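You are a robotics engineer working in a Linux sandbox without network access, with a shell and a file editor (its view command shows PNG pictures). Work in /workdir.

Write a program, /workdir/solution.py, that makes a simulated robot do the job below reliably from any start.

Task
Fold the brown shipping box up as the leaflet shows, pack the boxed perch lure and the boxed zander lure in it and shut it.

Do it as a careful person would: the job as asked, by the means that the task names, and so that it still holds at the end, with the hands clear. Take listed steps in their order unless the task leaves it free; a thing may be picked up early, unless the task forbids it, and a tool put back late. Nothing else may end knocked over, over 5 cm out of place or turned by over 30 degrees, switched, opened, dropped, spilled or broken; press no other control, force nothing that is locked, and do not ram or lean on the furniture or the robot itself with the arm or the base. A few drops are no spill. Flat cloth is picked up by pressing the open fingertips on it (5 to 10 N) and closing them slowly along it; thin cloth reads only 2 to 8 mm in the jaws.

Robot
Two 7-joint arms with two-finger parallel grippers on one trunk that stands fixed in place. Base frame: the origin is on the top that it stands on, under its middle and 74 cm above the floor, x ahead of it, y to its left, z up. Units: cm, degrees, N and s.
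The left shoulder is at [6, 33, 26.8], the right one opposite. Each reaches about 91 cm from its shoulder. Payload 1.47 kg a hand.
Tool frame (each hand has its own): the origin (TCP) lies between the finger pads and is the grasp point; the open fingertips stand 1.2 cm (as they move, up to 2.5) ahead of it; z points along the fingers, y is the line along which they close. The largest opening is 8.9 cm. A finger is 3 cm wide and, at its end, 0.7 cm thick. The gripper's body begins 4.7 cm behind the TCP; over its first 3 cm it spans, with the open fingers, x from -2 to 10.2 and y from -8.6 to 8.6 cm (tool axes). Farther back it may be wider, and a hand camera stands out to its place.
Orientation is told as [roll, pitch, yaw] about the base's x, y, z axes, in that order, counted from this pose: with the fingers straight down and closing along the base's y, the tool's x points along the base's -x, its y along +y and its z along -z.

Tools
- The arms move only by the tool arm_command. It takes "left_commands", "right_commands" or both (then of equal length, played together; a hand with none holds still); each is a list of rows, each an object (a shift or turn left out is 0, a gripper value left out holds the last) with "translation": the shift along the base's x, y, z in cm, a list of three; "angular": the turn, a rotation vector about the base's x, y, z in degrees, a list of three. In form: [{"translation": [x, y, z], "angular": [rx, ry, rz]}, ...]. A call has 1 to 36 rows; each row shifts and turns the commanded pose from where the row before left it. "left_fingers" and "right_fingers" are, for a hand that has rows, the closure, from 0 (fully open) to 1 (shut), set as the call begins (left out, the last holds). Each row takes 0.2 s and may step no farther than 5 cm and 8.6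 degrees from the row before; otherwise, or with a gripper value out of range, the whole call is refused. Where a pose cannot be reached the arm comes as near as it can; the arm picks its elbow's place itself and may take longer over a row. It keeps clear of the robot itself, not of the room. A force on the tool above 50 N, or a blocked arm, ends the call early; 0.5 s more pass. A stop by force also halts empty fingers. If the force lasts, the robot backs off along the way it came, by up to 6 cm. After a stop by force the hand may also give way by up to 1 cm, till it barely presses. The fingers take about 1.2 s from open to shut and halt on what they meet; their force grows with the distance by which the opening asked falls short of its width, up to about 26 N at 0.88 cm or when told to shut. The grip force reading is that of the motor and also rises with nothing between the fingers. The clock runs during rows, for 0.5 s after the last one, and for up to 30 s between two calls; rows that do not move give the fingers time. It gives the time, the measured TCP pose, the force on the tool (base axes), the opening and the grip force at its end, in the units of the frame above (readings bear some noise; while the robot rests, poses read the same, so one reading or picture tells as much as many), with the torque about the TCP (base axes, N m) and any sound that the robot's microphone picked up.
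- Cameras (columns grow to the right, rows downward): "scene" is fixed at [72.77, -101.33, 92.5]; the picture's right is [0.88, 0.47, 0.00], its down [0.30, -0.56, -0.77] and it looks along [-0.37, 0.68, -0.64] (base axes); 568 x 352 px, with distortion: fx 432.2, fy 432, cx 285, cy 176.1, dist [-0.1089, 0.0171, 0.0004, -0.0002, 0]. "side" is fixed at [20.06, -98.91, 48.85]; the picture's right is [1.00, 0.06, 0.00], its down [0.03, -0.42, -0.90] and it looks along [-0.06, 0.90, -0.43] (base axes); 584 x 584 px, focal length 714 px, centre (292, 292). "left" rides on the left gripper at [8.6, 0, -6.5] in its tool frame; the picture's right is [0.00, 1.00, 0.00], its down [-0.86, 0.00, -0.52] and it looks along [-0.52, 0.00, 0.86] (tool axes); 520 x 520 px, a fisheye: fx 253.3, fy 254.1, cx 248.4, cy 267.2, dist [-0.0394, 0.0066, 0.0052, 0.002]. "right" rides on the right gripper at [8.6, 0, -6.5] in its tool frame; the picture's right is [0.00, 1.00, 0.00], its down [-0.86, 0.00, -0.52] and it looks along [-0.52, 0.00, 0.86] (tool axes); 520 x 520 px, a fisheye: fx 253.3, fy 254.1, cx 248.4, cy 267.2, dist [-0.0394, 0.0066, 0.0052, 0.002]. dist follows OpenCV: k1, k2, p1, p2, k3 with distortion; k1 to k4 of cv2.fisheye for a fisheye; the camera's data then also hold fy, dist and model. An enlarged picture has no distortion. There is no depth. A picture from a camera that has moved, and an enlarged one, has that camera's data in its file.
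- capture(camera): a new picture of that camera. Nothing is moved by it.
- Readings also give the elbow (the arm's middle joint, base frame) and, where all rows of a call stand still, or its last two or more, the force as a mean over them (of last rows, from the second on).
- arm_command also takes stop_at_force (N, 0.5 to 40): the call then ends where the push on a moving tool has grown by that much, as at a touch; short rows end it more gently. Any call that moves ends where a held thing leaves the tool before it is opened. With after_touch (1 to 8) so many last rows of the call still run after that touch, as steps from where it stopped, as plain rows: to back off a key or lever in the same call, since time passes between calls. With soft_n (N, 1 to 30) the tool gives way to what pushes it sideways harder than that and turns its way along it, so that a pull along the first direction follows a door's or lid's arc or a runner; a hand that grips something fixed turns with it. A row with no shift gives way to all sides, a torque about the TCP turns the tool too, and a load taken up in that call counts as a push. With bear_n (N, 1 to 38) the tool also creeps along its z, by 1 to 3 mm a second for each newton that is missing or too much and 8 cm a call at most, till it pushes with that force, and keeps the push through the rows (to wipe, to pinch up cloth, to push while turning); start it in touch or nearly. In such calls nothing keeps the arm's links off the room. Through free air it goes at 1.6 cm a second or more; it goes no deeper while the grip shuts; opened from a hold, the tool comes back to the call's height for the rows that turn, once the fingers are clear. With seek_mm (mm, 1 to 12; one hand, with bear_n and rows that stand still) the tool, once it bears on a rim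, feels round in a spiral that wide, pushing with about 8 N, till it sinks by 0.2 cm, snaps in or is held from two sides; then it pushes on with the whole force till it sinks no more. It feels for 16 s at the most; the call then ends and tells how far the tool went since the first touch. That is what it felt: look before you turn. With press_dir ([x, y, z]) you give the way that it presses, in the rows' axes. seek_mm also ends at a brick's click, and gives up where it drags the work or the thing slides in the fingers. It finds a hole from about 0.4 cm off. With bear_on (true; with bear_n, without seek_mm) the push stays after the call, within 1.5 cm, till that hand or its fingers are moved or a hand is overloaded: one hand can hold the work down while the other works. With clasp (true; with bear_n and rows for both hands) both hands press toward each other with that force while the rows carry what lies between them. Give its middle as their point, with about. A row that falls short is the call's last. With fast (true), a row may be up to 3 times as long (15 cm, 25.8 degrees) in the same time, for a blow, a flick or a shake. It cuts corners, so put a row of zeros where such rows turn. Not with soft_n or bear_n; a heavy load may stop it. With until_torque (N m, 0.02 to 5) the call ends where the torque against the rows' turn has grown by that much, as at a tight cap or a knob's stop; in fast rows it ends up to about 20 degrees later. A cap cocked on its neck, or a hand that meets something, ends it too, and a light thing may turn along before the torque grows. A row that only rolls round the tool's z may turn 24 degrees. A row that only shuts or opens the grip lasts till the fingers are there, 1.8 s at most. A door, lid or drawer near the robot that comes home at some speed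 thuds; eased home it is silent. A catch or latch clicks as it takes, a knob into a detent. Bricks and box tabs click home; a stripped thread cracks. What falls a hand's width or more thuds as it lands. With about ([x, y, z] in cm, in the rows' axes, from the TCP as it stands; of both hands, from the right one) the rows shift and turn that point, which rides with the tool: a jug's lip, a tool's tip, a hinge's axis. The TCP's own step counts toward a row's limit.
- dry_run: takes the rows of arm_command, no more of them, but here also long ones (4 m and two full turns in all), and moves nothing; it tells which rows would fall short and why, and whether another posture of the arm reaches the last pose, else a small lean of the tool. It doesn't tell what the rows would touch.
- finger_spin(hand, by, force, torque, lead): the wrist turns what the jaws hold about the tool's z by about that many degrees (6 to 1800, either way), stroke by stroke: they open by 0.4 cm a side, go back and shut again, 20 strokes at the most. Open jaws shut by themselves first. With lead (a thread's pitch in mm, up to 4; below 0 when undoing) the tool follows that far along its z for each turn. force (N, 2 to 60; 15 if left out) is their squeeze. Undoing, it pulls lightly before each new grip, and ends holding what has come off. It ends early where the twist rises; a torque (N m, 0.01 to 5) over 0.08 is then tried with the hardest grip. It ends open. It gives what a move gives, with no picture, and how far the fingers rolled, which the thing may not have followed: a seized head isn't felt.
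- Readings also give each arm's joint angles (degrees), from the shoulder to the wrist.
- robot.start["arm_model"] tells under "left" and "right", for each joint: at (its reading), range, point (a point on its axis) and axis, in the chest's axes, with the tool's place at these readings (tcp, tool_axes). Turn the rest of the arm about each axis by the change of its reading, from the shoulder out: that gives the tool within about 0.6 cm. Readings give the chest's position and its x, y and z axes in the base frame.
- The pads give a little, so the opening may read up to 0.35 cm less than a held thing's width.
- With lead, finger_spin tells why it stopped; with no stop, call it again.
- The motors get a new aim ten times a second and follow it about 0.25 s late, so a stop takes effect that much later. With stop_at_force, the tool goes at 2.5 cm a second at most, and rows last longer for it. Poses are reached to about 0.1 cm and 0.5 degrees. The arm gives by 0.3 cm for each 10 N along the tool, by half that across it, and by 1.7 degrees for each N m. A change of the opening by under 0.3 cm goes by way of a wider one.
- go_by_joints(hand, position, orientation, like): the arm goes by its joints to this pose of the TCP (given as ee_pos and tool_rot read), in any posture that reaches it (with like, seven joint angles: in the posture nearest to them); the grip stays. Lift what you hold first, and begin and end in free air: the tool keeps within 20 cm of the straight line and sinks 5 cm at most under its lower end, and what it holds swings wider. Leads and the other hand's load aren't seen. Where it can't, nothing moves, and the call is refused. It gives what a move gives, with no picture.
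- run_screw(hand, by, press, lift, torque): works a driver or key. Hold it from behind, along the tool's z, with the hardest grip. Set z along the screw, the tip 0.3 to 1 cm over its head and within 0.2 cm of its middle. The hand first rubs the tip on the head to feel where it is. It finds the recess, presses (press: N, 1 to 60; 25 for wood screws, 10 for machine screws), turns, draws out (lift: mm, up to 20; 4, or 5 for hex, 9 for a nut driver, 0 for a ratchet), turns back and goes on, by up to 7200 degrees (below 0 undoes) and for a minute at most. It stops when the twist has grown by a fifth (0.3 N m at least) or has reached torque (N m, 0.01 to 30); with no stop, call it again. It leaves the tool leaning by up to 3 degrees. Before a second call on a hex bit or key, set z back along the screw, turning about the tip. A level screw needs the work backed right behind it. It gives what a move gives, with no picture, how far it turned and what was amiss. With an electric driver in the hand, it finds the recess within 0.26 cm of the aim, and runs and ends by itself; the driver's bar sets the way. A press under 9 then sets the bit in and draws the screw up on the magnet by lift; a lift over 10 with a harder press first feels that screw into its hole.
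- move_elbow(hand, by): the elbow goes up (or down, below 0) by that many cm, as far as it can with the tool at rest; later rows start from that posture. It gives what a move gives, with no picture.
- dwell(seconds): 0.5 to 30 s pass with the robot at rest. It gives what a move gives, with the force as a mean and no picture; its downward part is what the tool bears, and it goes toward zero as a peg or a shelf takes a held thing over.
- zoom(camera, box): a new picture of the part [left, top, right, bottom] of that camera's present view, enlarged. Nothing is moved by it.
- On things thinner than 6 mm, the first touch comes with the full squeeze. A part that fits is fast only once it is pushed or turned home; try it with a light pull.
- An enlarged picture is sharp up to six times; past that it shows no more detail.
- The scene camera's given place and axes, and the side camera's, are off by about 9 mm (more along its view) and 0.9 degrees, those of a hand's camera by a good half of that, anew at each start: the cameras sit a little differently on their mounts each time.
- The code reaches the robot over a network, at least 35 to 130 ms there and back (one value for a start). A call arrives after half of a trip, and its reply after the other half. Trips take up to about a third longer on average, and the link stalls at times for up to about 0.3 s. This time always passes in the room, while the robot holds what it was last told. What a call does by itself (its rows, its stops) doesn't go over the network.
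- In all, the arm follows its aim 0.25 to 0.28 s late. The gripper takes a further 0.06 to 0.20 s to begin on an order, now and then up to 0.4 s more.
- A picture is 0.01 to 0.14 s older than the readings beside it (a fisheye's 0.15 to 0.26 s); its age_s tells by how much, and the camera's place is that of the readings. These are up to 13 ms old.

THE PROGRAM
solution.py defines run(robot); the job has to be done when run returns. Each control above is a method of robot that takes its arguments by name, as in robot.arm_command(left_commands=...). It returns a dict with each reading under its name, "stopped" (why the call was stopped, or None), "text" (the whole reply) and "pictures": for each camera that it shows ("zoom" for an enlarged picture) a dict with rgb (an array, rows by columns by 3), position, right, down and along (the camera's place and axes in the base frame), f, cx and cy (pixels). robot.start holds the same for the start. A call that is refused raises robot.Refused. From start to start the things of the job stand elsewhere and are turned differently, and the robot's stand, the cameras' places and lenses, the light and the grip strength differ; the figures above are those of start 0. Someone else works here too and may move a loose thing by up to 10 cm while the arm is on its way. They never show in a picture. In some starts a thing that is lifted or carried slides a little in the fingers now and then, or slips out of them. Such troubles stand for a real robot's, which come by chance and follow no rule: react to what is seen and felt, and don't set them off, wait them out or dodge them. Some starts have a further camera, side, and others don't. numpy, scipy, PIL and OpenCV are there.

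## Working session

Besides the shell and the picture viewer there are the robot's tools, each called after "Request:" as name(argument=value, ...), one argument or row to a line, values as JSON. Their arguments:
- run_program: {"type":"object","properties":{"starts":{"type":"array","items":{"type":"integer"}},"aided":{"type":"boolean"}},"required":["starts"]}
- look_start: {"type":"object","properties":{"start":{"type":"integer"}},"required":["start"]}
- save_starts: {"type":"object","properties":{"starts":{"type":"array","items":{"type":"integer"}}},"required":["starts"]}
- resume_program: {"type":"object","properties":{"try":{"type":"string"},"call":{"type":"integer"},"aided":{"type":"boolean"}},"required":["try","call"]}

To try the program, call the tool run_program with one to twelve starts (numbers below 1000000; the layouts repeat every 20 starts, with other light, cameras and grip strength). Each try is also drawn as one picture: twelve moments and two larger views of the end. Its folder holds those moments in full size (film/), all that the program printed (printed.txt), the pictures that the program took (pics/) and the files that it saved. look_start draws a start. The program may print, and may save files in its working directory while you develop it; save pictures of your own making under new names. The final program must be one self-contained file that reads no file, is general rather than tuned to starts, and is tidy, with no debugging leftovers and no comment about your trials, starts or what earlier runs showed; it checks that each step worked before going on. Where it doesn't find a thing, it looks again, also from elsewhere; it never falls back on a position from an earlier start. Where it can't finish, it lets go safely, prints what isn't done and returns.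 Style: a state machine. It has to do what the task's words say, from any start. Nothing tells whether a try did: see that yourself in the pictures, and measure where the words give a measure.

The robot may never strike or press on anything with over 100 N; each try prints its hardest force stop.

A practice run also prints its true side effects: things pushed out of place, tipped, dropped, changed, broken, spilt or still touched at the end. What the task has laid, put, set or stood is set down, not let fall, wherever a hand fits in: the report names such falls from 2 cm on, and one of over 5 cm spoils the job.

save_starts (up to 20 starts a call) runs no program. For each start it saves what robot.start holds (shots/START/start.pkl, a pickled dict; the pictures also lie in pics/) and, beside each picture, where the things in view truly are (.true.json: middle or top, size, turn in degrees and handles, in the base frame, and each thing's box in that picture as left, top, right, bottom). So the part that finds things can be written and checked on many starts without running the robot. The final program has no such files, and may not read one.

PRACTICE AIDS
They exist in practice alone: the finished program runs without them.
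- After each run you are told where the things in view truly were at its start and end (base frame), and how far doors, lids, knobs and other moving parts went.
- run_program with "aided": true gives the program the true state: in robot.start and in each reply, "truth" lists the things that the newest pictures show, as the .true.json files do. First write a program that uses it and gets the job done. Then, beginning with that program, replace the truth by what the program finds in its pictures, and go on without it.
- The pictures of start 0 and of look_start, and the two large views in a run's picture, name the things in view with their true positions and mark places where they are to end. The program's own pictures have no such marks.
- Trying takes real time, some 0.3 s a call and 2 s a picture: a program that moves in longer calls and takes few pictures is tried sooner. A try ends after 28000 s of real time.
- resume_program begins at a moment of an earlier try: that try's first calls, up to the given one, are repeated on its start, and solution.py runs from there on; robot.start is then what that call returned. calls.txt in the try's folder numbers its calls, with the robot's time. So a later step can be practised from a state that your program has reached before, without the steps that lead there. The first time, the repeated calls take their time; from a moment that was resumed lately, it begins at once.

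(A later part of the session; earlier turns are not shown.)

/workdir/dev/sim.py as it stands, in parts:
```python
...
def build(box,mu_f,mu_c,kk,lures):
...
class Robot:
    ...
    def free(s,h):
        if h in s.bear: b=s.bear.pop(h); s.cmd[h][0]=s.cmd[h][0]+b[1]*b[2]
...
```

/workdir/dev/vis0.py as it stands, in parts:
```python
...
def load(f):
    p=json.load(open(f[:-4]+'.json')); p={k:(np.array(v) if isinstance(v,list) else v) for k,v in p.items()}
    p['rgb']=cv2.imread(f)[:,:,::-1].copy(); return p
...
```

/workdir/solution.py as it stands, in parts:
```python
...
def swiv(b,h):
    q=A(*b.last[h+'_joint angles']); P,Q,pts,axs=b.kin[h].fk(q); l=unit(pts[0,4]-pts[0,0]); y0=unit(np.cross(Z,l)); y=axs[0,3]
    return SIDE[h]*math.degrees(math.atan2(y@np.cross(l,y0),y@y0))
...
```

View /workdir/tmp/a.png

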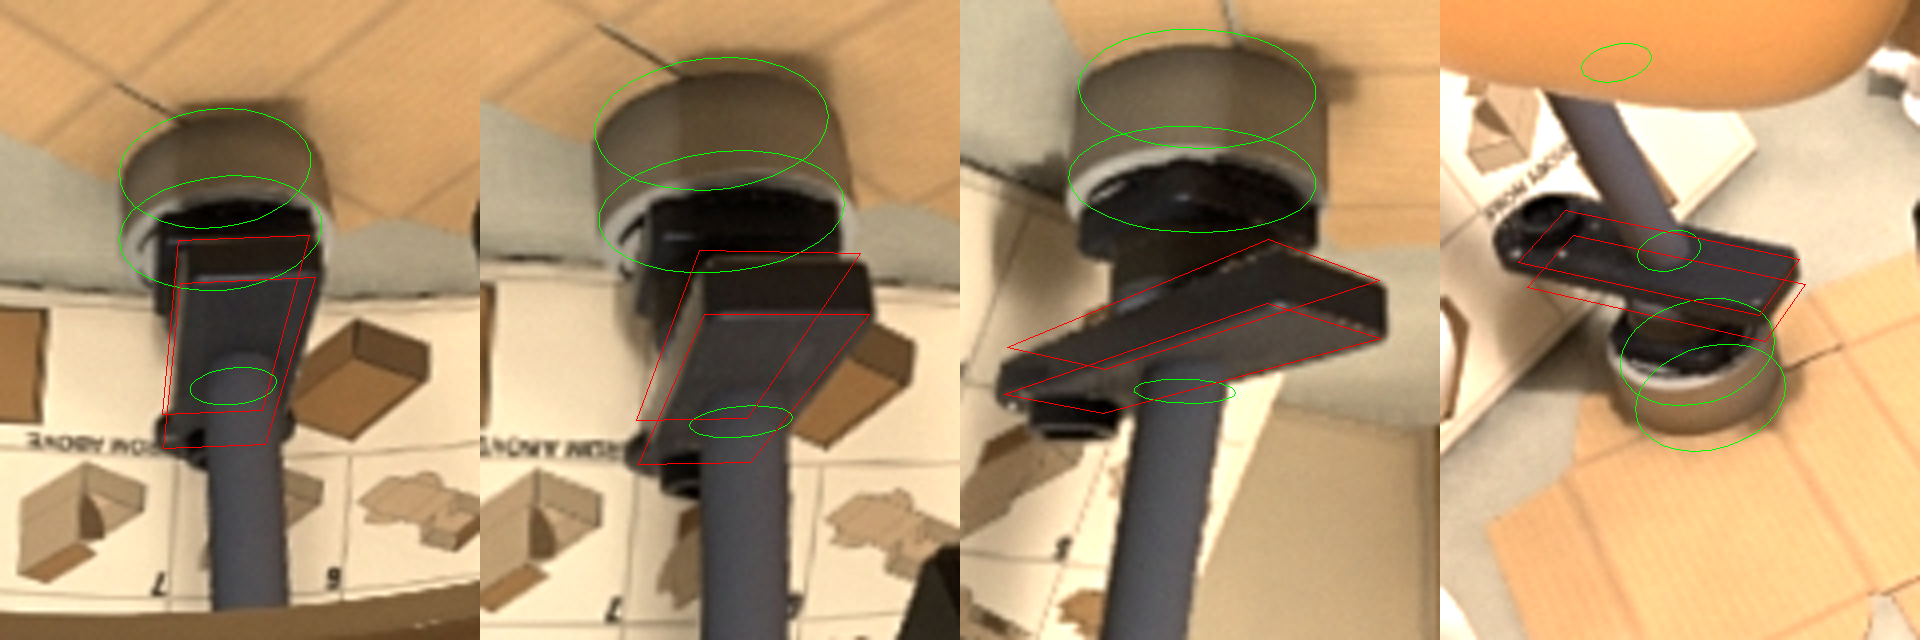

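```bash
cd /workdir
mkdir -p dev/src; cat > dev/build.sh <<'E'
#!/bin/bash
cd /workdir; python3 - "$@" <<'P'
import sys,glob
open('solution.py','w').write('\n\n'.join(open(f).read().strip('\n')+'\n' for f in sorted(glob.glob('dev/src/*.py'))+sys.argv[1:]))
P
python3 -m py_compile solution.py && wc -l solution.py
E
chmod +x dev/build.sh
cat > dev/src/a_geometry.py <<'E'
"""Folds the brown shipping box, packs the perch and the zander lure and shuts the lid.

Lengths are in cm, angles in degrees, forces in N; a pose is a 4 x 4 matrix.
The box's own axes: x to its right side, y to its back wall, z up, from the middle of its floor.
"""
import itertools
import math
from dataclasses import dataclass, field

import cv2
import numpy as np
from scipy import ndimage, sparse
from scipy.sparse.csgraph import dijkstra
from scipy.spatial.transform import Rotation

X, Y, Z = np.eye(3)


class Setback(Exception):
    """A step did not go as planned; the job looks again and carries on from what it sees."""


class Stuck(Exception):
    """The job cannot be finished."""


# ---------------------------------------------------------------- geometry

def vec(*values):
    return np.array(values, float)


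def dot(a, b):
    return np.einsum('...i,...i', a, b)


def length(a):
    return np.sqrt(dot(a, a))


def unit(a):
    return a / (length(a)[..., None] + 1e-12)


def cos_sin(angle):
    return np.cos(np.radians(angle)), np.sin(np.radians(angle))


def wrap(angle):
    return (angle + 180) % 360 - 180


def shift(offset):
    pose = np.tile(np.eye(4), np.shape(offset)[:-1] + (1, 1))
    pose[..., :3, 3] = offset
    return pose


def turn(axis, angle, about=None):
    """The turn(s) by `angle` round a unit axis through `about`."""
    c, s = (np.asarray(v)[..., None, None] for v in cos_sin(angle))
    k = np.zeros((4, 4))
    k[:3, :3] = np.cross(np.eye(3), axis)
    pose = np.eye(4) + s * k + (1 - c) * (k @ k)
    return pose if about is None else shift(about) @ pose @ shift(-about)


def placed(place):
    """The pose(s) of something that lies on the table at (x, y, yaw)."""
    place = np.asarray(place, float)
    return shift(place * (1, 1, 0)) @ turn(Z, place[..., 2])


def apply(pose, points):
    return points @ np.swapaxes(pose[..., :3, :3], -1, -2) + pose[..., None, :3, 3]


def position(pose):
    return pose[..., :3, 3]


def motion(start, end):
    """The shift and the rotation vector that lead from one pose to another."""
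    spin = Rotation.from_matrix(end[..., :3, :3] @ np.swapaxes(start[..., :3, :3], -1, -2))
    return position(end) - position(start), spin.as_rotvec(degrees=True)


def moved(pose, offset, spin):
    result = shift(position(pose) + offset)
    result[:3, :3] = Rotation.from_rotvec(spin, degrees=True).as_matrix() @ pose[:3, :3]
    return result


def pieces(offset, spin, step, angle):
    return max(1, math.ceil(max(length(offset) / step, length(spin) / angle) - 1e-6))


def filled_in(poses, step, angle):
    """The same way with no gap wider than `step` and `angle`."""
    result = [poses[0]]
    for start, end in zip(poses, poses[1:]):
        offset, spin = motion(start, end)
        n = pieces(offset, spin, step, angle)
        result += [moved(start, offset * i / n, spin * i / n) for i in range(1, n + 1)]
    return np.array(result)


def block(xs, ys, zs):
    return vec(*itertools.product(xs, ys, zs))


def segment_distance(points, start, end):
    along = np.clip(dot(points - start, end - start) / dot(end - start, end - start), 0, 1)
    return length(points - start - along[..., None] * (end - start))
E
cat > dev/src/b_arm.py <<'E'
# ---------------------------------------------------------------- the robot's shape and reach

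SIDE = {'left': 1, 'right': -1}
OTHER = {'left': 'right', 'right': 'left'}
SHOULDER = {hand: vec(6, 33 * side, 26.8) for hand, side in SIDE.items()}
LINKS = vec((0, 0, 0), (0, 0, 29.3), (5.25, 0, 0), (-7.75, 0, 34.25), (0, 0, 0), (-7.6, 0, 9.7), (0, 0, 15))
LOWEST_JOINTS = vec(-170, -110, -170, 35, -170, -90, -170)
HIGHEST_JOINTS = vec(170, 110, 170, 164, 170, 150, 170)
FINGERS_DOWN = np.diag([-1., 1, -1, 1])
WIDEST = 8.9
PAD = 1.55

# Balls that cover an arm: (frame, x, y, z, radius); frames 0 to 6 ride on the joints, 7 is the tool.
BALLS = vec((1, 0, 0, 0, 8), (1, 0, 0, 14, 6), (1, 0, 0, 26, 6),
            (3, 0, 6, 0, 5.2), (3, 0, -6, 0, 5.2), (3, -5, 0, 8, 6), (3, -7.7, 0, 17, 5.5),
            (4, 0, 0, -9, 6), (4, 0, 3, 0, 4.5), (4, 0, -3, 0, 4.5), (5, -7.6, 0, 0, 4.5), (5, -7.6, 0, 6, 4.2),
            (7, 0, 0, -15, 4), (7, 0, 2, -11, 3.4), (7, 0, -2, -11, 3.4), (7, 0, 3, -6, 2.8), (7, 0, -3, -6, 2.8),
            (7, -4.4, 0, -10.1, 2.2), (7, 9.2, 0, -8.3, 2.4), (7, 0, 0, -2.5, 2.2), (7, 0, 0, 0.8, 1.7))
BALL_FRAME, RADIUS = BALLS[:, 0].astype(int), BALLS[:, 4]
UPPER_ARM, WRIST_AND_HAND, HAND = slice(0, 3), slice(8, None), slice(12, None)

# The parts of the robot that never move: (one end, other end, radius).
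STAND = [(vec(0, 0, -5), vec(0, 0, 4), 5), (vec(-10, 0, 10), vec(5, 0, 10), 3.2), (vec(0, 0, 10), vec(0, 0, 120), 2),
         (vec(6, 33, -5), vec(6, 33, 18), 6), (vec(6, -33, -5), vec(6, -33, 18), 6)]


def tip_ahead(opening):
    """How far the fingertips stand ahead of the TCP, from the fingers' linkage."""
    angle = math.acos((opening / 2 - 0.9) / 5.5) - math.atan2(4.204, 3.547)
    return 3.547 * math.sin(angle) + 4.204 * math.cos(angle) - 2.99


def finger(point, out, lean=0, corner=0, tilt=0, opening=0):
    """The tool pose with the fingertips at `point` and the camera toward `out`.

    The hand leans toward `out` by `lean` and is tilted round `out` by `tilt`;
    `corner` picks the pad's edge that is at the point: -1 away from the camera, 1 toward it.
    """
    pose = np.eye(4)
    pose[:3, :3] = np.column_stack([out, np.cross(-Z, out), -Z])
    tip = vec(corner * PAD, 0, tip_ahead(opening))
    return shift(point) @ turn(out, tilt) @ turn(np.cross(Z, out), lean) @ pose @ shift(-tip)


def arm_frames(hand, joints):
    pose, frames = shift(SHOULDER[hand]), []
    for j, link in enumerate(LINKS):
        pose = pose @ turn(Y if j % 2 else -SIDE[hand] * Z, joints[..., j])
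        frames.append(pose)
        pose = pose @ shift(link)
    return np.stack(frames + [pose @ turn(Z, 180)], -3)


def tool_pose(hand, joints):
    return arm_frames(hand, joints)[..., 7, :, :]


def arm_balls(hand, joints):
    frames = arm_frames(hand, joints)[..., BALL_FRAME, :3, :]
    return dot(frames[..., :3], BALLS[:, None, 1:4]) + frames[..., 3]


def joints_for(hand, pose, swivel, wrist, shoulder=-1):
    """The joints for a tool pose, with the elbow swung inboard by `swivel`.

    `wrist` and `shoulder` (1 or -1) pick among the ways to bend these joints; wrist -1 reaches nearer.
    """
    tool_x, tool_z = pose[..., :3, 0], pose[..., :3, 2]
    flange = position(pose) - 24.7 * tool_z - SHOULDER[hand]
    centre = flange - wrist * 7.6 * unit(flange * (1, 1, 0))
    upper, fore = 29.77, 35.12
    c, s = cos_sin(swivel * SIDE[hand])
    for _ in range(7):
        bend = np.arccos(np.clip((dot(centre, centre) - upper ** 2 - fore ** 2) / (2 * upper * fore), -1, 1))
        elbow = bend + math.radians(22.91)
        rise = (math.radians(10.16) + np.arctan2(fore * np.sin(bend), upper + fore * np.cos(bend)))[..., None]
        line = unit(centre)
        level = unit(np.cross(Z, line))
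        y4 = c * level + s * np.cross(line, level)
        up = np.cross(line, y4)
        z5 = line * np.cos(rise - elbow[..., None]) + up * np.sin(rise - elbow[..., None])
        y6 = wrist * unit(np.cross(z5, tool_z))
        x6 = np.cross(y6, tool_z)
        before, centre = centre, flange + 7.6 * x6
    z3 = line * np.cos(rise) + up * np.sin(rise)
    y2 = shoulder * unit(np.cross(Z, z3))
    sign = -SIDE[hand]
    joints = np.degrees(np.stack([
        sign * np.arctan2(-y2[..., 0], y2[..., 1]), shoulder * np.arccos(np.clip(z3[..., 2], -1, 1)),
        sign * np.arctan2(-dot(y4, np.cross(y2, z3)), dot(y4, y2)), elbow,
        sign * np.arctan2(-dot(y6, np.cross(y4, z5)), dot(y6, y4)), wrist * np.arccos(np.clip(dot(z5, tool_z), -1, 1)),
        sign * np.arctan2(-dot(tool_x, y6), -dot(tool_x, x6))], -1))
    return np.where(length(centre - before)[..., None] < 0.5, joints, 180.)


def postures(hand, pose):
    ways = itertools.product((20, 35, 50, 65), (1, -1), (1, -1))
    joints = np.array([joints_for(hand, pose, *way) for way in ways])
    return joints[joint_room(joints) > 0]


def follow(hand, joints, poses):
    """The joints along the tool's way when the arm turns them as little as it can, for several first postures."""
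    way = []
    for pose in poses:
        for _ in range(2):
            frames = arm_frames(hand, joints)
            offset, spin = motion(frames[:, 7], pose)
            axes = np.stack([frames[:, j, :3, 1] if j % 2 else -SIDE[hand] * frames[:, j, :3, 2] for j in range(7)], 1)
            effect = np.concatenate([np.cross(axes, position(frames[:, 7:]) - position(frames[:, :7])), 20 * axes], 2)
            error = np.concatenate([offset, 20 * np.radians(spin)], 1)[..., None]
            change = effect @ np.linalg.solve(effect.transpose(0, 2, 1) @ effect + 0.5 * np.eye(6), error)
            joints = joints + np.degrees(change[..., 0])
        way.append(np.where(length(error[..., 0])[:, None] < 0.6, joints, 180.))
    return np.stack(way, 1)


def joint_room(joints, which=slice(None)):
    """The room to the nearest joint limit; 3 degrees count as much as 1 cm."""
    return np.minimum(joints - LOWEST_JOINTS, HIGHEST_JOINTS - joints)[..., which].min(-1) / 3


def ball_gaps(balls, others, mine=slice(None), theirs=slice(None)):
    apart = length(balls[..., mine, None, :] - others[..., None, theirs, :])
    return apart - RADIUS[mine, None] - RADIUS[theirs]


def stand_distance(points):
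    return np.min([segment_distance(points, start, end) - radius for start, end, radius in STAND], 0)


def own_room(balls):
    """How clear an arm is of the robot's stand and of itself."""
    stand = (stand_distance(balls[..., 3:, :]) - RADIUS[3:]).min(-1)
    return np.minimum(stand, ball_gaps(balls, balls, WRIST_AND_HAND, UPPER_ARM).min((-1, -2))) - 1


def mutual_room(balls, others, together):
    """How clear the arms are of each other. Hands that work `together` have ways laid out to miss each other."""
    gaps = ball_gaps(balls, others) - 1.5
    if together:
        gaps[..., HAND.start - 2:, HAND.start - 2:] = np.inf
    return gaps.min((-1, -2))


# ---------------------------------------------------------------- driving the robot

class Hands:
    """Sends moves as poses and keeps the latest readings."""

    def __init__(self, robot):
        self.robot = robot
        self.reading = robot.start
        self.heard = ''
        self.aim = {hand: self.pose(hand) for hand in SIDE}

    def pose(self, hand):
        pose = shift(vec(*self.reading[hand + '_ee_pos']))
        pose[:3, :3] = Rotation.from_euler('xyz', self.reading[hand + '_tool_rot'], degrees=True).as_matrix()
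        return pose @ FINGERS_DOWN

    def joints(self, hand):
        return vec(*self.reading[hand + '_joint angles'])

    def force(self, hand):
        return vec(*self.reading[hand + '_force'])

    def opening(self, hand):
        return float(np.clip(self.reading[hand + '_opening'], 0, WIDEST))

    def call(self, tool, **arguments):
        try:
            reply = getattr(self.robot, tool)(**arguments)
        except self.robot.Refused as refusal:
            raise Setback(f'{tool} was refused: {refusal}') from None
        if 'left_ee_pos' in reply:
            self.reading = reply
        self.heard += str(reply.get('heard') or '')
        return reply

    def move(self, ways, step=3., angle=8., opening=None, rest=0, **options):
        """Plays the hands' lists of poses together. Returns whether a touch that was asked for ended it."""
        count = max(map(len, ways.values()))
        ways = {hand: [self.aim[hand], *way] + [way[-1]] * (count - len(way)) for hand, way in ways.items()}
        rows = {hand: [] for hand in ways}
        for i in range(count):
            legs = {hand: motion(way[i], way[i + 1]) for hand, way in ways.items()}
            n = max(pieces(*leg, step, angle) for leg in legs.values())
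            for hand, (offset, spin) in legs.items():
                rows[hand] += [{'translation': (offset / n).tolist(), 'angular': (spin / n).tolist()}] * n
        rows = {hand: listed + [{'translation': [0, 0, 0]}] * rest for hand, listed in rows.items()}
        fingers = {hand + '_fingers': 1 - width / WIDEST for hand, width in (opening or {}).items()}
        for first in range(0, max(map(len, rows.values())), 36):
            commands = {hand + '_commands': listed[first:first + 36] for hand, listed in rows.items()}
            reply = self.call('arm_command', **commands, **(fingers if first == 0 else {}), **options)
            short = 'out of reach' in reply['text']
            if short or reply['stopped']:
                self.aim.update({hand: self.pose(hand) for hand in ways})
                if short or 'stop_at_force' not in options or 'blocked' in str(reply['stopped']):
                    raise Setback(reply['stopped'] or 'a pose was out of reach')
                return True
        self.aim.update({hand: self.pose(hand) if 'bear_n' in options else way[-1] for hand, way in ways.items()})
        return False

    def go(self, hand, *poses, opening=None, **options):
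        opening = None if opening is None else {hand: opening}
        return self.move({hand: poses or [self.aim[hand]]}, opening=opening, **options)

    def nudge(self, hand, offset, **options):
        return self.go(hand, shift(offset) @ self.aim[hand], **options)

    def jump(self, hand, joints, pose=None):
        """Goes straight by the joints."""
        pose = tool_pose(hand, joints) if pose is None else pose
        angles = Rotation.from_matrix((pose @ FINGERS_DOWN)[:3, :3]).as_euler('xyz', degrees=True)
        reply = self.call('go_by_joints', hand=hand, position=position(pose).tolist(),
                          orientation=angles.tolist(), like=joints.tolist())
        self.aim[hand] = self.pose(hand) if reply['stopped'] else pose
        if reply['stopped']:
            raise Setback(reply['stopped'])

    def wait(self, seconds):
        self.call('dwell', seconds=seconds)
E
python3 - <<'E'
import glob,pickle,numpy as np
exec(open('dev/src/a_geometry.py').read()); exec(open('dev/src/b_arm.py').read())
np.set_printoptions(precision=1,suppress=True,linewidth=170)
for n in range(20):
    s=pickle.load(open(f'shots/{n}/start.pkl','rb')); o=f'{n:2d}'
    for h in SIDE:
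        q=vec(*s[h+'_joint angles']); b=arm_balls(h,q); T=tool_pose(h,q)
        o+=f" | {q} {position(T)} e{length(position(T)-s[h+'_ee_pos']):.1f} y{(abs(b[1:,1])+RADIUS[1:]).max():.0f} x{(b[1:,0]-RADIUS[1:]).min():.0f} own{own_room(b):.0f}"
    print(o.replace('  ',' ').replace('  ',' '))
E
```

```text
 0 | [ 70.1 63.3 -118.8 103.3 55.5 108.4 134. ] [50.3 34.4 32.5] e0.0 y40 x4 own11 | [ 44.2 -14.9 -6.4 121.3 -1.7 73.5 -141.5] [38.1 -8.8 29.5] e0.0 y45 x-5 own22
 1 | [ 70.1 59.7 -116.4 102.2 53.4 105.6 135.4] [51. 35.1 32.5] e0.1 y41 x4 own12 | [ 26.9 -1.1 5.5 112.9 0.1 68.2 -147.6] [45.6 -7.8 26. ] e0.0 y41 x-0 own18
 2 | [-48.4 -62. 24.6 153.8 21.6 86.1 142.2] [27.1 37.5 25. ] e0.0 y43 x-17 own2 | [ 28.1 8.1 12. 97.4 -1.8 74.7 -139.6] [46.3 -0.2 28.8] e0.1 y38 x2 own17
 3 | [-21. -15.8 16.4 125.3 4.7 69.9 173.1] [45.8 34.9 27.2] e0.0 y42 x-7 own17 | [ 29.4 10.1 12.1 96. -2.2 74.1 -138.1] [46.3 1.2 28.1] e0.1 y38 x2 own17
 4 | [ 26.8 -24.9 3.2 125.3 1.4 79.6 -150.5] [36.2 15. 32.3] e0.0 y47 x-10 own19 | [ 81.5 -31. -48.2 122. -23. 80.6 -138.4] [ 41.9 -19.5 30.5] e0.1 y55 x-2 own21
 5 | [ 26.5 22.2 17.2 91.4 -6.9 67.5 -134.9] [49.7 -4.7 21.3] e0.1 y37 x5 own17 | [-87. -36.7 -1.4 142.3 -0.9 74.5 92.1] [ 6.6 -62.3 27. ] e0.1 y68 x-6 own12
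 6 | [-22.6 -12. 10.4 118.9 2.2 72.9 166.9] [47. 41.1 29.2] e0.1 y47 x-5 own19 | [ 13.3 24.6 26.7 82.2 -11.1 75.8 -139.4] [54.8 -0.3 25.8] e0.1 y38 x6 own20
 7 | [-74.5 -16.4 55.6 124.5 14.9 65.7 153.7] [47.2 43.3 23.8] e0.1 y49 x-2 own15 | [ 36.6 -8.9 3.7 109.8 0.6 79.1 -139.8] [38.9 -4.8 33. ] e0.0 y42 x-3 own20
 8 | [-32.8 -25.4 16.7 125.1 7.2 79.4 161. ] [40.8 40.3 32. ] e0.0 y46 x-9 own14 | [ 36.4 12.9 6.8 83.1 -1.6 84.1 -136.7] [46.1 3.3 33.7] e0.1 y37 x3 own16
 9 | [ 24.8 -18. -3.9 129.1 -1.3 68.9 -158.5] [41.9 19.6 26.5] e0.0 y46 x-7 own19 | [ 82. -25.9 -49. 120.2 -19.7 78.2 -139.7] [ 42.8 -17.6 30.1] e0.0 y53 x-2 own22
10 | [-82.6 -36.1 -4.3 129.9 -2.5 86.1 94.1] [ 6.6 62.3 34.3] e0.0 y68 x-7 own12 | [ 42.6 2.2 5.2 102.6 -0.2 75.2 -132.1] [39. 3.3 29.9] e0.0 y39 x0 own17
11 | [-59.7 -22.5 42.4 129. 16.1 68.9 154.5] [44.2 40.8 25.2] e0.1 y47 x-5 own12 | [ 27.8 8.4 12.5 95.8 -1.9 76. -139.3] [46.3 -0. 29.6] e0.1 y38 x2 own17
12 | [ 17.6 -25.7 -2.1 130.2 -0.9 75.5 -164.1] [39.5 24. 29.7] e0.1 y47 x-11 own17 | [ 13. 11.8 24.3 85. -4.9 84.3 -142.6] [50.1 -3.3 34. ] e0.1 y38 x3 own19
13 | [ 44.  4.2 5.3 98.1 -0.4 77.7 -130.7] [38.8 -4.8 31.2] e0.1 y38 x1 own16 | [-81. -36.9 -5.8 136.4 -3.5 80.4 95. ] [ 6.6 -62.4 30.6] e0.0 y68 x-8 own12
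14 | [-83.1 -36.2 -4. 131.2 -2.4 85. 93.9] [ 6.6 62.4 33.5] e0.1 y68 x-7 own12 | [ 33. 11.4 9.2 95. -1.9 73.7 -137.4] [46.3 2.3 27.7] e0.1 y37 x2 own16
15 | [-65.8 -17.7 42.1 129.2 13. 64.7 149.2] [43.9 46.7 23.4] e0.0 y52 x-3 own15 | [ 39.3 14.7 4.9 91.1 -1.3 74.2 -135.6] [46. 5. 27.3] e0.1 y37 x3 own15
16 | [ 27.4 8.5 13.1 96.2 -2. 75.5 -139.2] [46.3 -0.1 29.3] e0.1 y38 x2 own17 | [-83.1 -36.1 -4. 130.7 -2.4 85.4 93.9] [ 6.6 -62.4 33.8] e0.0 y68 x-7 own12
17 | [-50.7 -39.2 25.8 128.7 16. 87.7 149.2] [35.6 39.8 33.9] e0.0 y46 x-10 own7 | [ 35.5 12.  7.2 90. -1.5 78.1 -137.1] [46.2 2.9 30.2] e0.0 y37 x2 own16
18 | [-81.5 -36. -5. 129.7 -3. 86.2 94.6] [ 6.6 62.4 34.3] e0.0 y68 x-8 own13 | [ 44.9 4.6 4.4 94.2 -0.4 81.3 -130.6] [38.9 4.9 33.3] e0.1 y38 x1 own16
19 | [-43.5 -19. 15.7 121.2 5.2 77.2 150.2] [40.9 49.3 31.4] e0.0 y55 x-6 own16 | [ 36.5 14.5 7.4 95.6 -2. 70. -135.6] [46.1 4.4 24.7] e0.1 y37 x3 own15
```

```bash
cd /workdir; cat > dev/src/c_room.py <<'E'
# ---------------------------------------------------------------- the room and ways through it

MAP_CORNER, MAP_SHAPE = vec(-45, -90), (125, 181)
MAP = np.stack([*np.indices(MAP_SHAPE) + MAP_CORNER[:, None, None], np.zeros(MAP_SHAPE)], -1)
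TALL, LOW = 28, 3


def signed_distance(inside):
    """For each map cell, how far it lies outside the marked cells."""
    if not inside.any():
        return np.full(MAP_SHAPE, 100.)
    return np.where(inside, 0.5 - ndimage.distance_transform_edt(inside), ndimage.distance_transform_edt(~inside) - 0.5)


def on_map(values, points):
    cells = np.moveaxis(points[..., :2] - MAP_CORNER, -1, 0)
    return ndimage.map_coordinates(values, cells.reshape(2, -1), order=1, mode='nearest').reshape(cells.shape[1:])


class Room:
    """Distances to the table's edge, to tall things (the leaflet) and to low ones (the board with the lures).

    Walls and shelves may stand close by, so the arms keep within the span that is known to be free.
    """

    def __init__(self, hands):
        self.off_table = np.full(MAP_SHAPE, -100.)
        self.tall = self.low = np.full(MAP_SHAPE, 100.)
        self.span = vec(-45, 45)
        for hand in SIDE:
            self.widen(arm_balls(hand, hands.joints(hand))[1:, 1], RADIUS[1:] - 1)

    def widen(self, ys, margin):
        self.span = vec(min(self.span[0], np.min(ys - margin)), max(self.span[1], np.max(ys + margin)))

    def clearance(self, balls, picking=False):
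        balls, radius = balls[..., 1:, :], RADIUS[1:]
        x, y, z = np.moveaxis(balls, -1, 0)
        room = np.minimum(np.minimum(y - self.span[0], self.span[1] - y), x + 23)
        room = np.minimum(room, np.maximum(on_map(self.tall, balls), z - TALL) - 1.5)
        low = np.maximum(on_map(self.low, balls), z - LOW) - 0.7
        if picking:
            low[..., -2:] = np.inf
        return (np.minimum(room, low) - radius).min(-1)


def straight_enough(hand, start, end):
    """Whether the robot takes this move by the joints as it is, without a way round of its own."""
    way = position(tool_pose(hand, np.linspace(start, end, 12)))
    return segment_distance(way, way[0], way[-1] + 1e-3).max() < 15 and way[:, 2].min() > min(way[[0, -1], 2]) - 3.5


def route(hand, start, goal, clearance):
    """Joint waypoints from start to goal that keep clear, straight or by one point on the way; None if there are none."""
    needed = min(0, clearance(np.array([start, goal])).min()) - 0.3
    if clearance(np.linspace(start, goal, 30)).min() > needed:
        return [goal]
    random = np.random.default_rng(0)
    for spread in (8, 16, 30, 50):
        vias = start + random.uniform(0.1, 0.9, (150, 1)) * (goal - start) + random.normal(0, spread, (150, 7))
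        for steps in (1, 5, 24):
            shares = np.linspace(1, 0, steps, endpoint=False)[:, None, None]
            for end in (start, goal):
                vias = vias[clearance(end + shares * (vias - end)).min(0) > needed]
        if len(vias):
            return [vias[np.argmin(length(vias - start) + length(vias - goal))], goal]
    return None


def travel(hands, hand, waypoints, pose):
    legs = [hands.joints(hand), *waypoints]
    while len(legs) > 1:
        if straight_enough(hand, legs[0], legs[1]):
            legs.pop(0)
            hands.jump(hand, legs[0], pose if len(legs) == 1 else None)
        else:
            legs.insert(1, (legs[0] + legs[1]) / 2)
E
cat > dev/s1.py <<'E'
def run(robot):
    hands=Hands(robot); room=Room(hands)
    def go(h,pose):
        other=arm_balls(OTHER[h],hands.joints(OTHER[h]))
        def cl(q):
            b=arm_balls(h,q); return np.min([joint_room(q),own_room(b),room.clearance(b),mutual_room(b,other,False),(b[...,2]-RADIUS).min(-1)-12,np.maximum(48-b[...,0]-RADIUS,b[...,2]-RADIUS-27).min(-1)],0)
        Q=postures(h,pose); Q=Q[cl(Q)>0]; q0=hands.joints(h)
        for q in sorted(Q,key=lambda q:length(q-q0)):
            r=route(h,q0,q,cl)
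            if r is not None:
                if hasattr(robot,'dry'): print(h,len(r),q,cl(q))
                travel(hands,h,r,pose); return True
        print('no way',h,len(Q)); return False
    for pt,d,lean in(((33,19,29),(1,0,0),0),((30,15,29),(-.9,-.44,0),-28)):
        todo=list(SIDE)
        for k in range(2): todo=[h for h in todo if not go(h,finger(vec(*pt)*(1,SIDE[h],1),unit(vec(*d)*(1,SIDE[h],1)),lean))]
        for h in SIDE: hands.call('capture',camera=h)
    print(hands.reading['clock'],[l for l in hands.reading['text'].split('\n') if 'hardest' in l])
E
dev/build.sh dev/s1.py; cat > dev/fake.py <<'E'
import pickle,numpy as np
class Fake:
    dry=1
    class Refused(Exception): pass
    def __init__(s,n,S):
        s.start=pickle.load(open(f'/workdir/shots/{n}/start.pkl','rb')); s.r=dict(s.start); s.n=0
    def go_by_joints(s,hand,position,orientation,like):
        s.r=dict(s.r); s.r.update({hand+'_ee_pos':position,hand+'_tool_rot':orientation,hand+'_joint angles':like,'stopped':None}); s.n+=1; return s.r
    def capture(s,camera): return s.r
E
python3 - <<'E'
import sys; sys.path[:0]=['.','dev']
import solution as S, numpy as np, time
from fake import Fake
np.set_printoptions(precision=0,suppress=True,linewidth=170)
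for n in (0,2,4,5,10):
    t=time.time(); f=Fake(n,S); S.run(f); print('==',n,f.n,time.time()-t)
E
```

```text
438 solution.py
left 2 [ 134.   59. -136.  130.   37.   98.  -14.] 2.887225737708582
right 2 [ -1. -37.  20. 133.  12.  83.  14.] 3.151734737786785
left 1 [ 154.   25. -144.  122.   29.  103. -149.] 5.346160503213052
right 1 [ -26.  -25.   36.  122.   29.  103. -149.] 6.800000000000001
0.0 []
== 0 6 0.38825464248657227
left 1 [ -1. -37.  20. 133.  12.  83.  14.] 3.151734737786785
right 1 [-19. -43.  32. 133.  21.  86.   4.] 6.223667625438168
left 1 [ -26.  -25.   36.  122.   29.  103. -149.] 6.800000000000001
right 1 [ -26.  -25.   36.  122.   29.  103. -149.] 6.800000000000001
0.0 []
== 2 4 0.2091078758239746
left 1 [-19. -43.  32. 133.  21.  86.   4.] 6.223667625438168
right 1 [ -1. -37.  20. 133.  12.  83.  14.] 6.800000000000001
left 1 [ -26.  -25.   36.  122.   29.  103. -149.] 6.800000000000001
right 1 [ -26.  -25.   36.  122.   29.  103. -149.] 6.800000000000001
0.0 []
== 4 4 0.19567179679870605
left 1 [-19. -43.  32. 133.  21.  86.   4.] 6.223667625438168
right 1 [-19. -43.  32. 133.  21.  86.   4.] 6.223667625438168
left 1 [ -26.  -25.   36.  122.   29.  103. -149.] 6.800000000000001
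right 1 [ -26.  -25.   36.  122.   29.  103. -149.] 6.800000000000001
0.0 []
== 5 4 0.2355961799621582
left 1 [ -1. -37.  20. 133.  12.  83.  14.] 4.436056396481576
right 1 [ -1. -37.  20. 133.  12.  83.  14.] 3.151734737786785
left 1 [ -26.  -25.   36.  122.   29.  103. -149.] 6.800000000000001
right 1 [ -26.  -25.   36.  122.   29.  103. -149.] 6.800000000000001
0.0 []
== 10 4 0.30630040168762207
```

```bash
cd /workdir; ls; ls dev dev/src
```

```text
__pycache__
dev
pics
runs
shots
solution.py
start0
tmp
dev:
build.sh
e1.py
e10.py
e11.py
e12.py
e13.py
e14.py
e15.py
e16.py
e17.py
e18.py
e19.py
e2.py
e20.py
e21.py
e22.py
e23.py
e24.py
e25.py
e26.py
e3.py
e4.py
e5.py
e6.py
e7.py
e8.py
e9.py
f1.py
f2.py
f3.py
f4.py
f5.py
f6.py
fake.py
ik.py
kin.py
lay.py
lib.py
mk.sh
s1.py
sim.py
src
t1.py
t2.py
t3.py
vis0.py

dev/src:
a_geometry.py
b_arm.py
c_room.py
```

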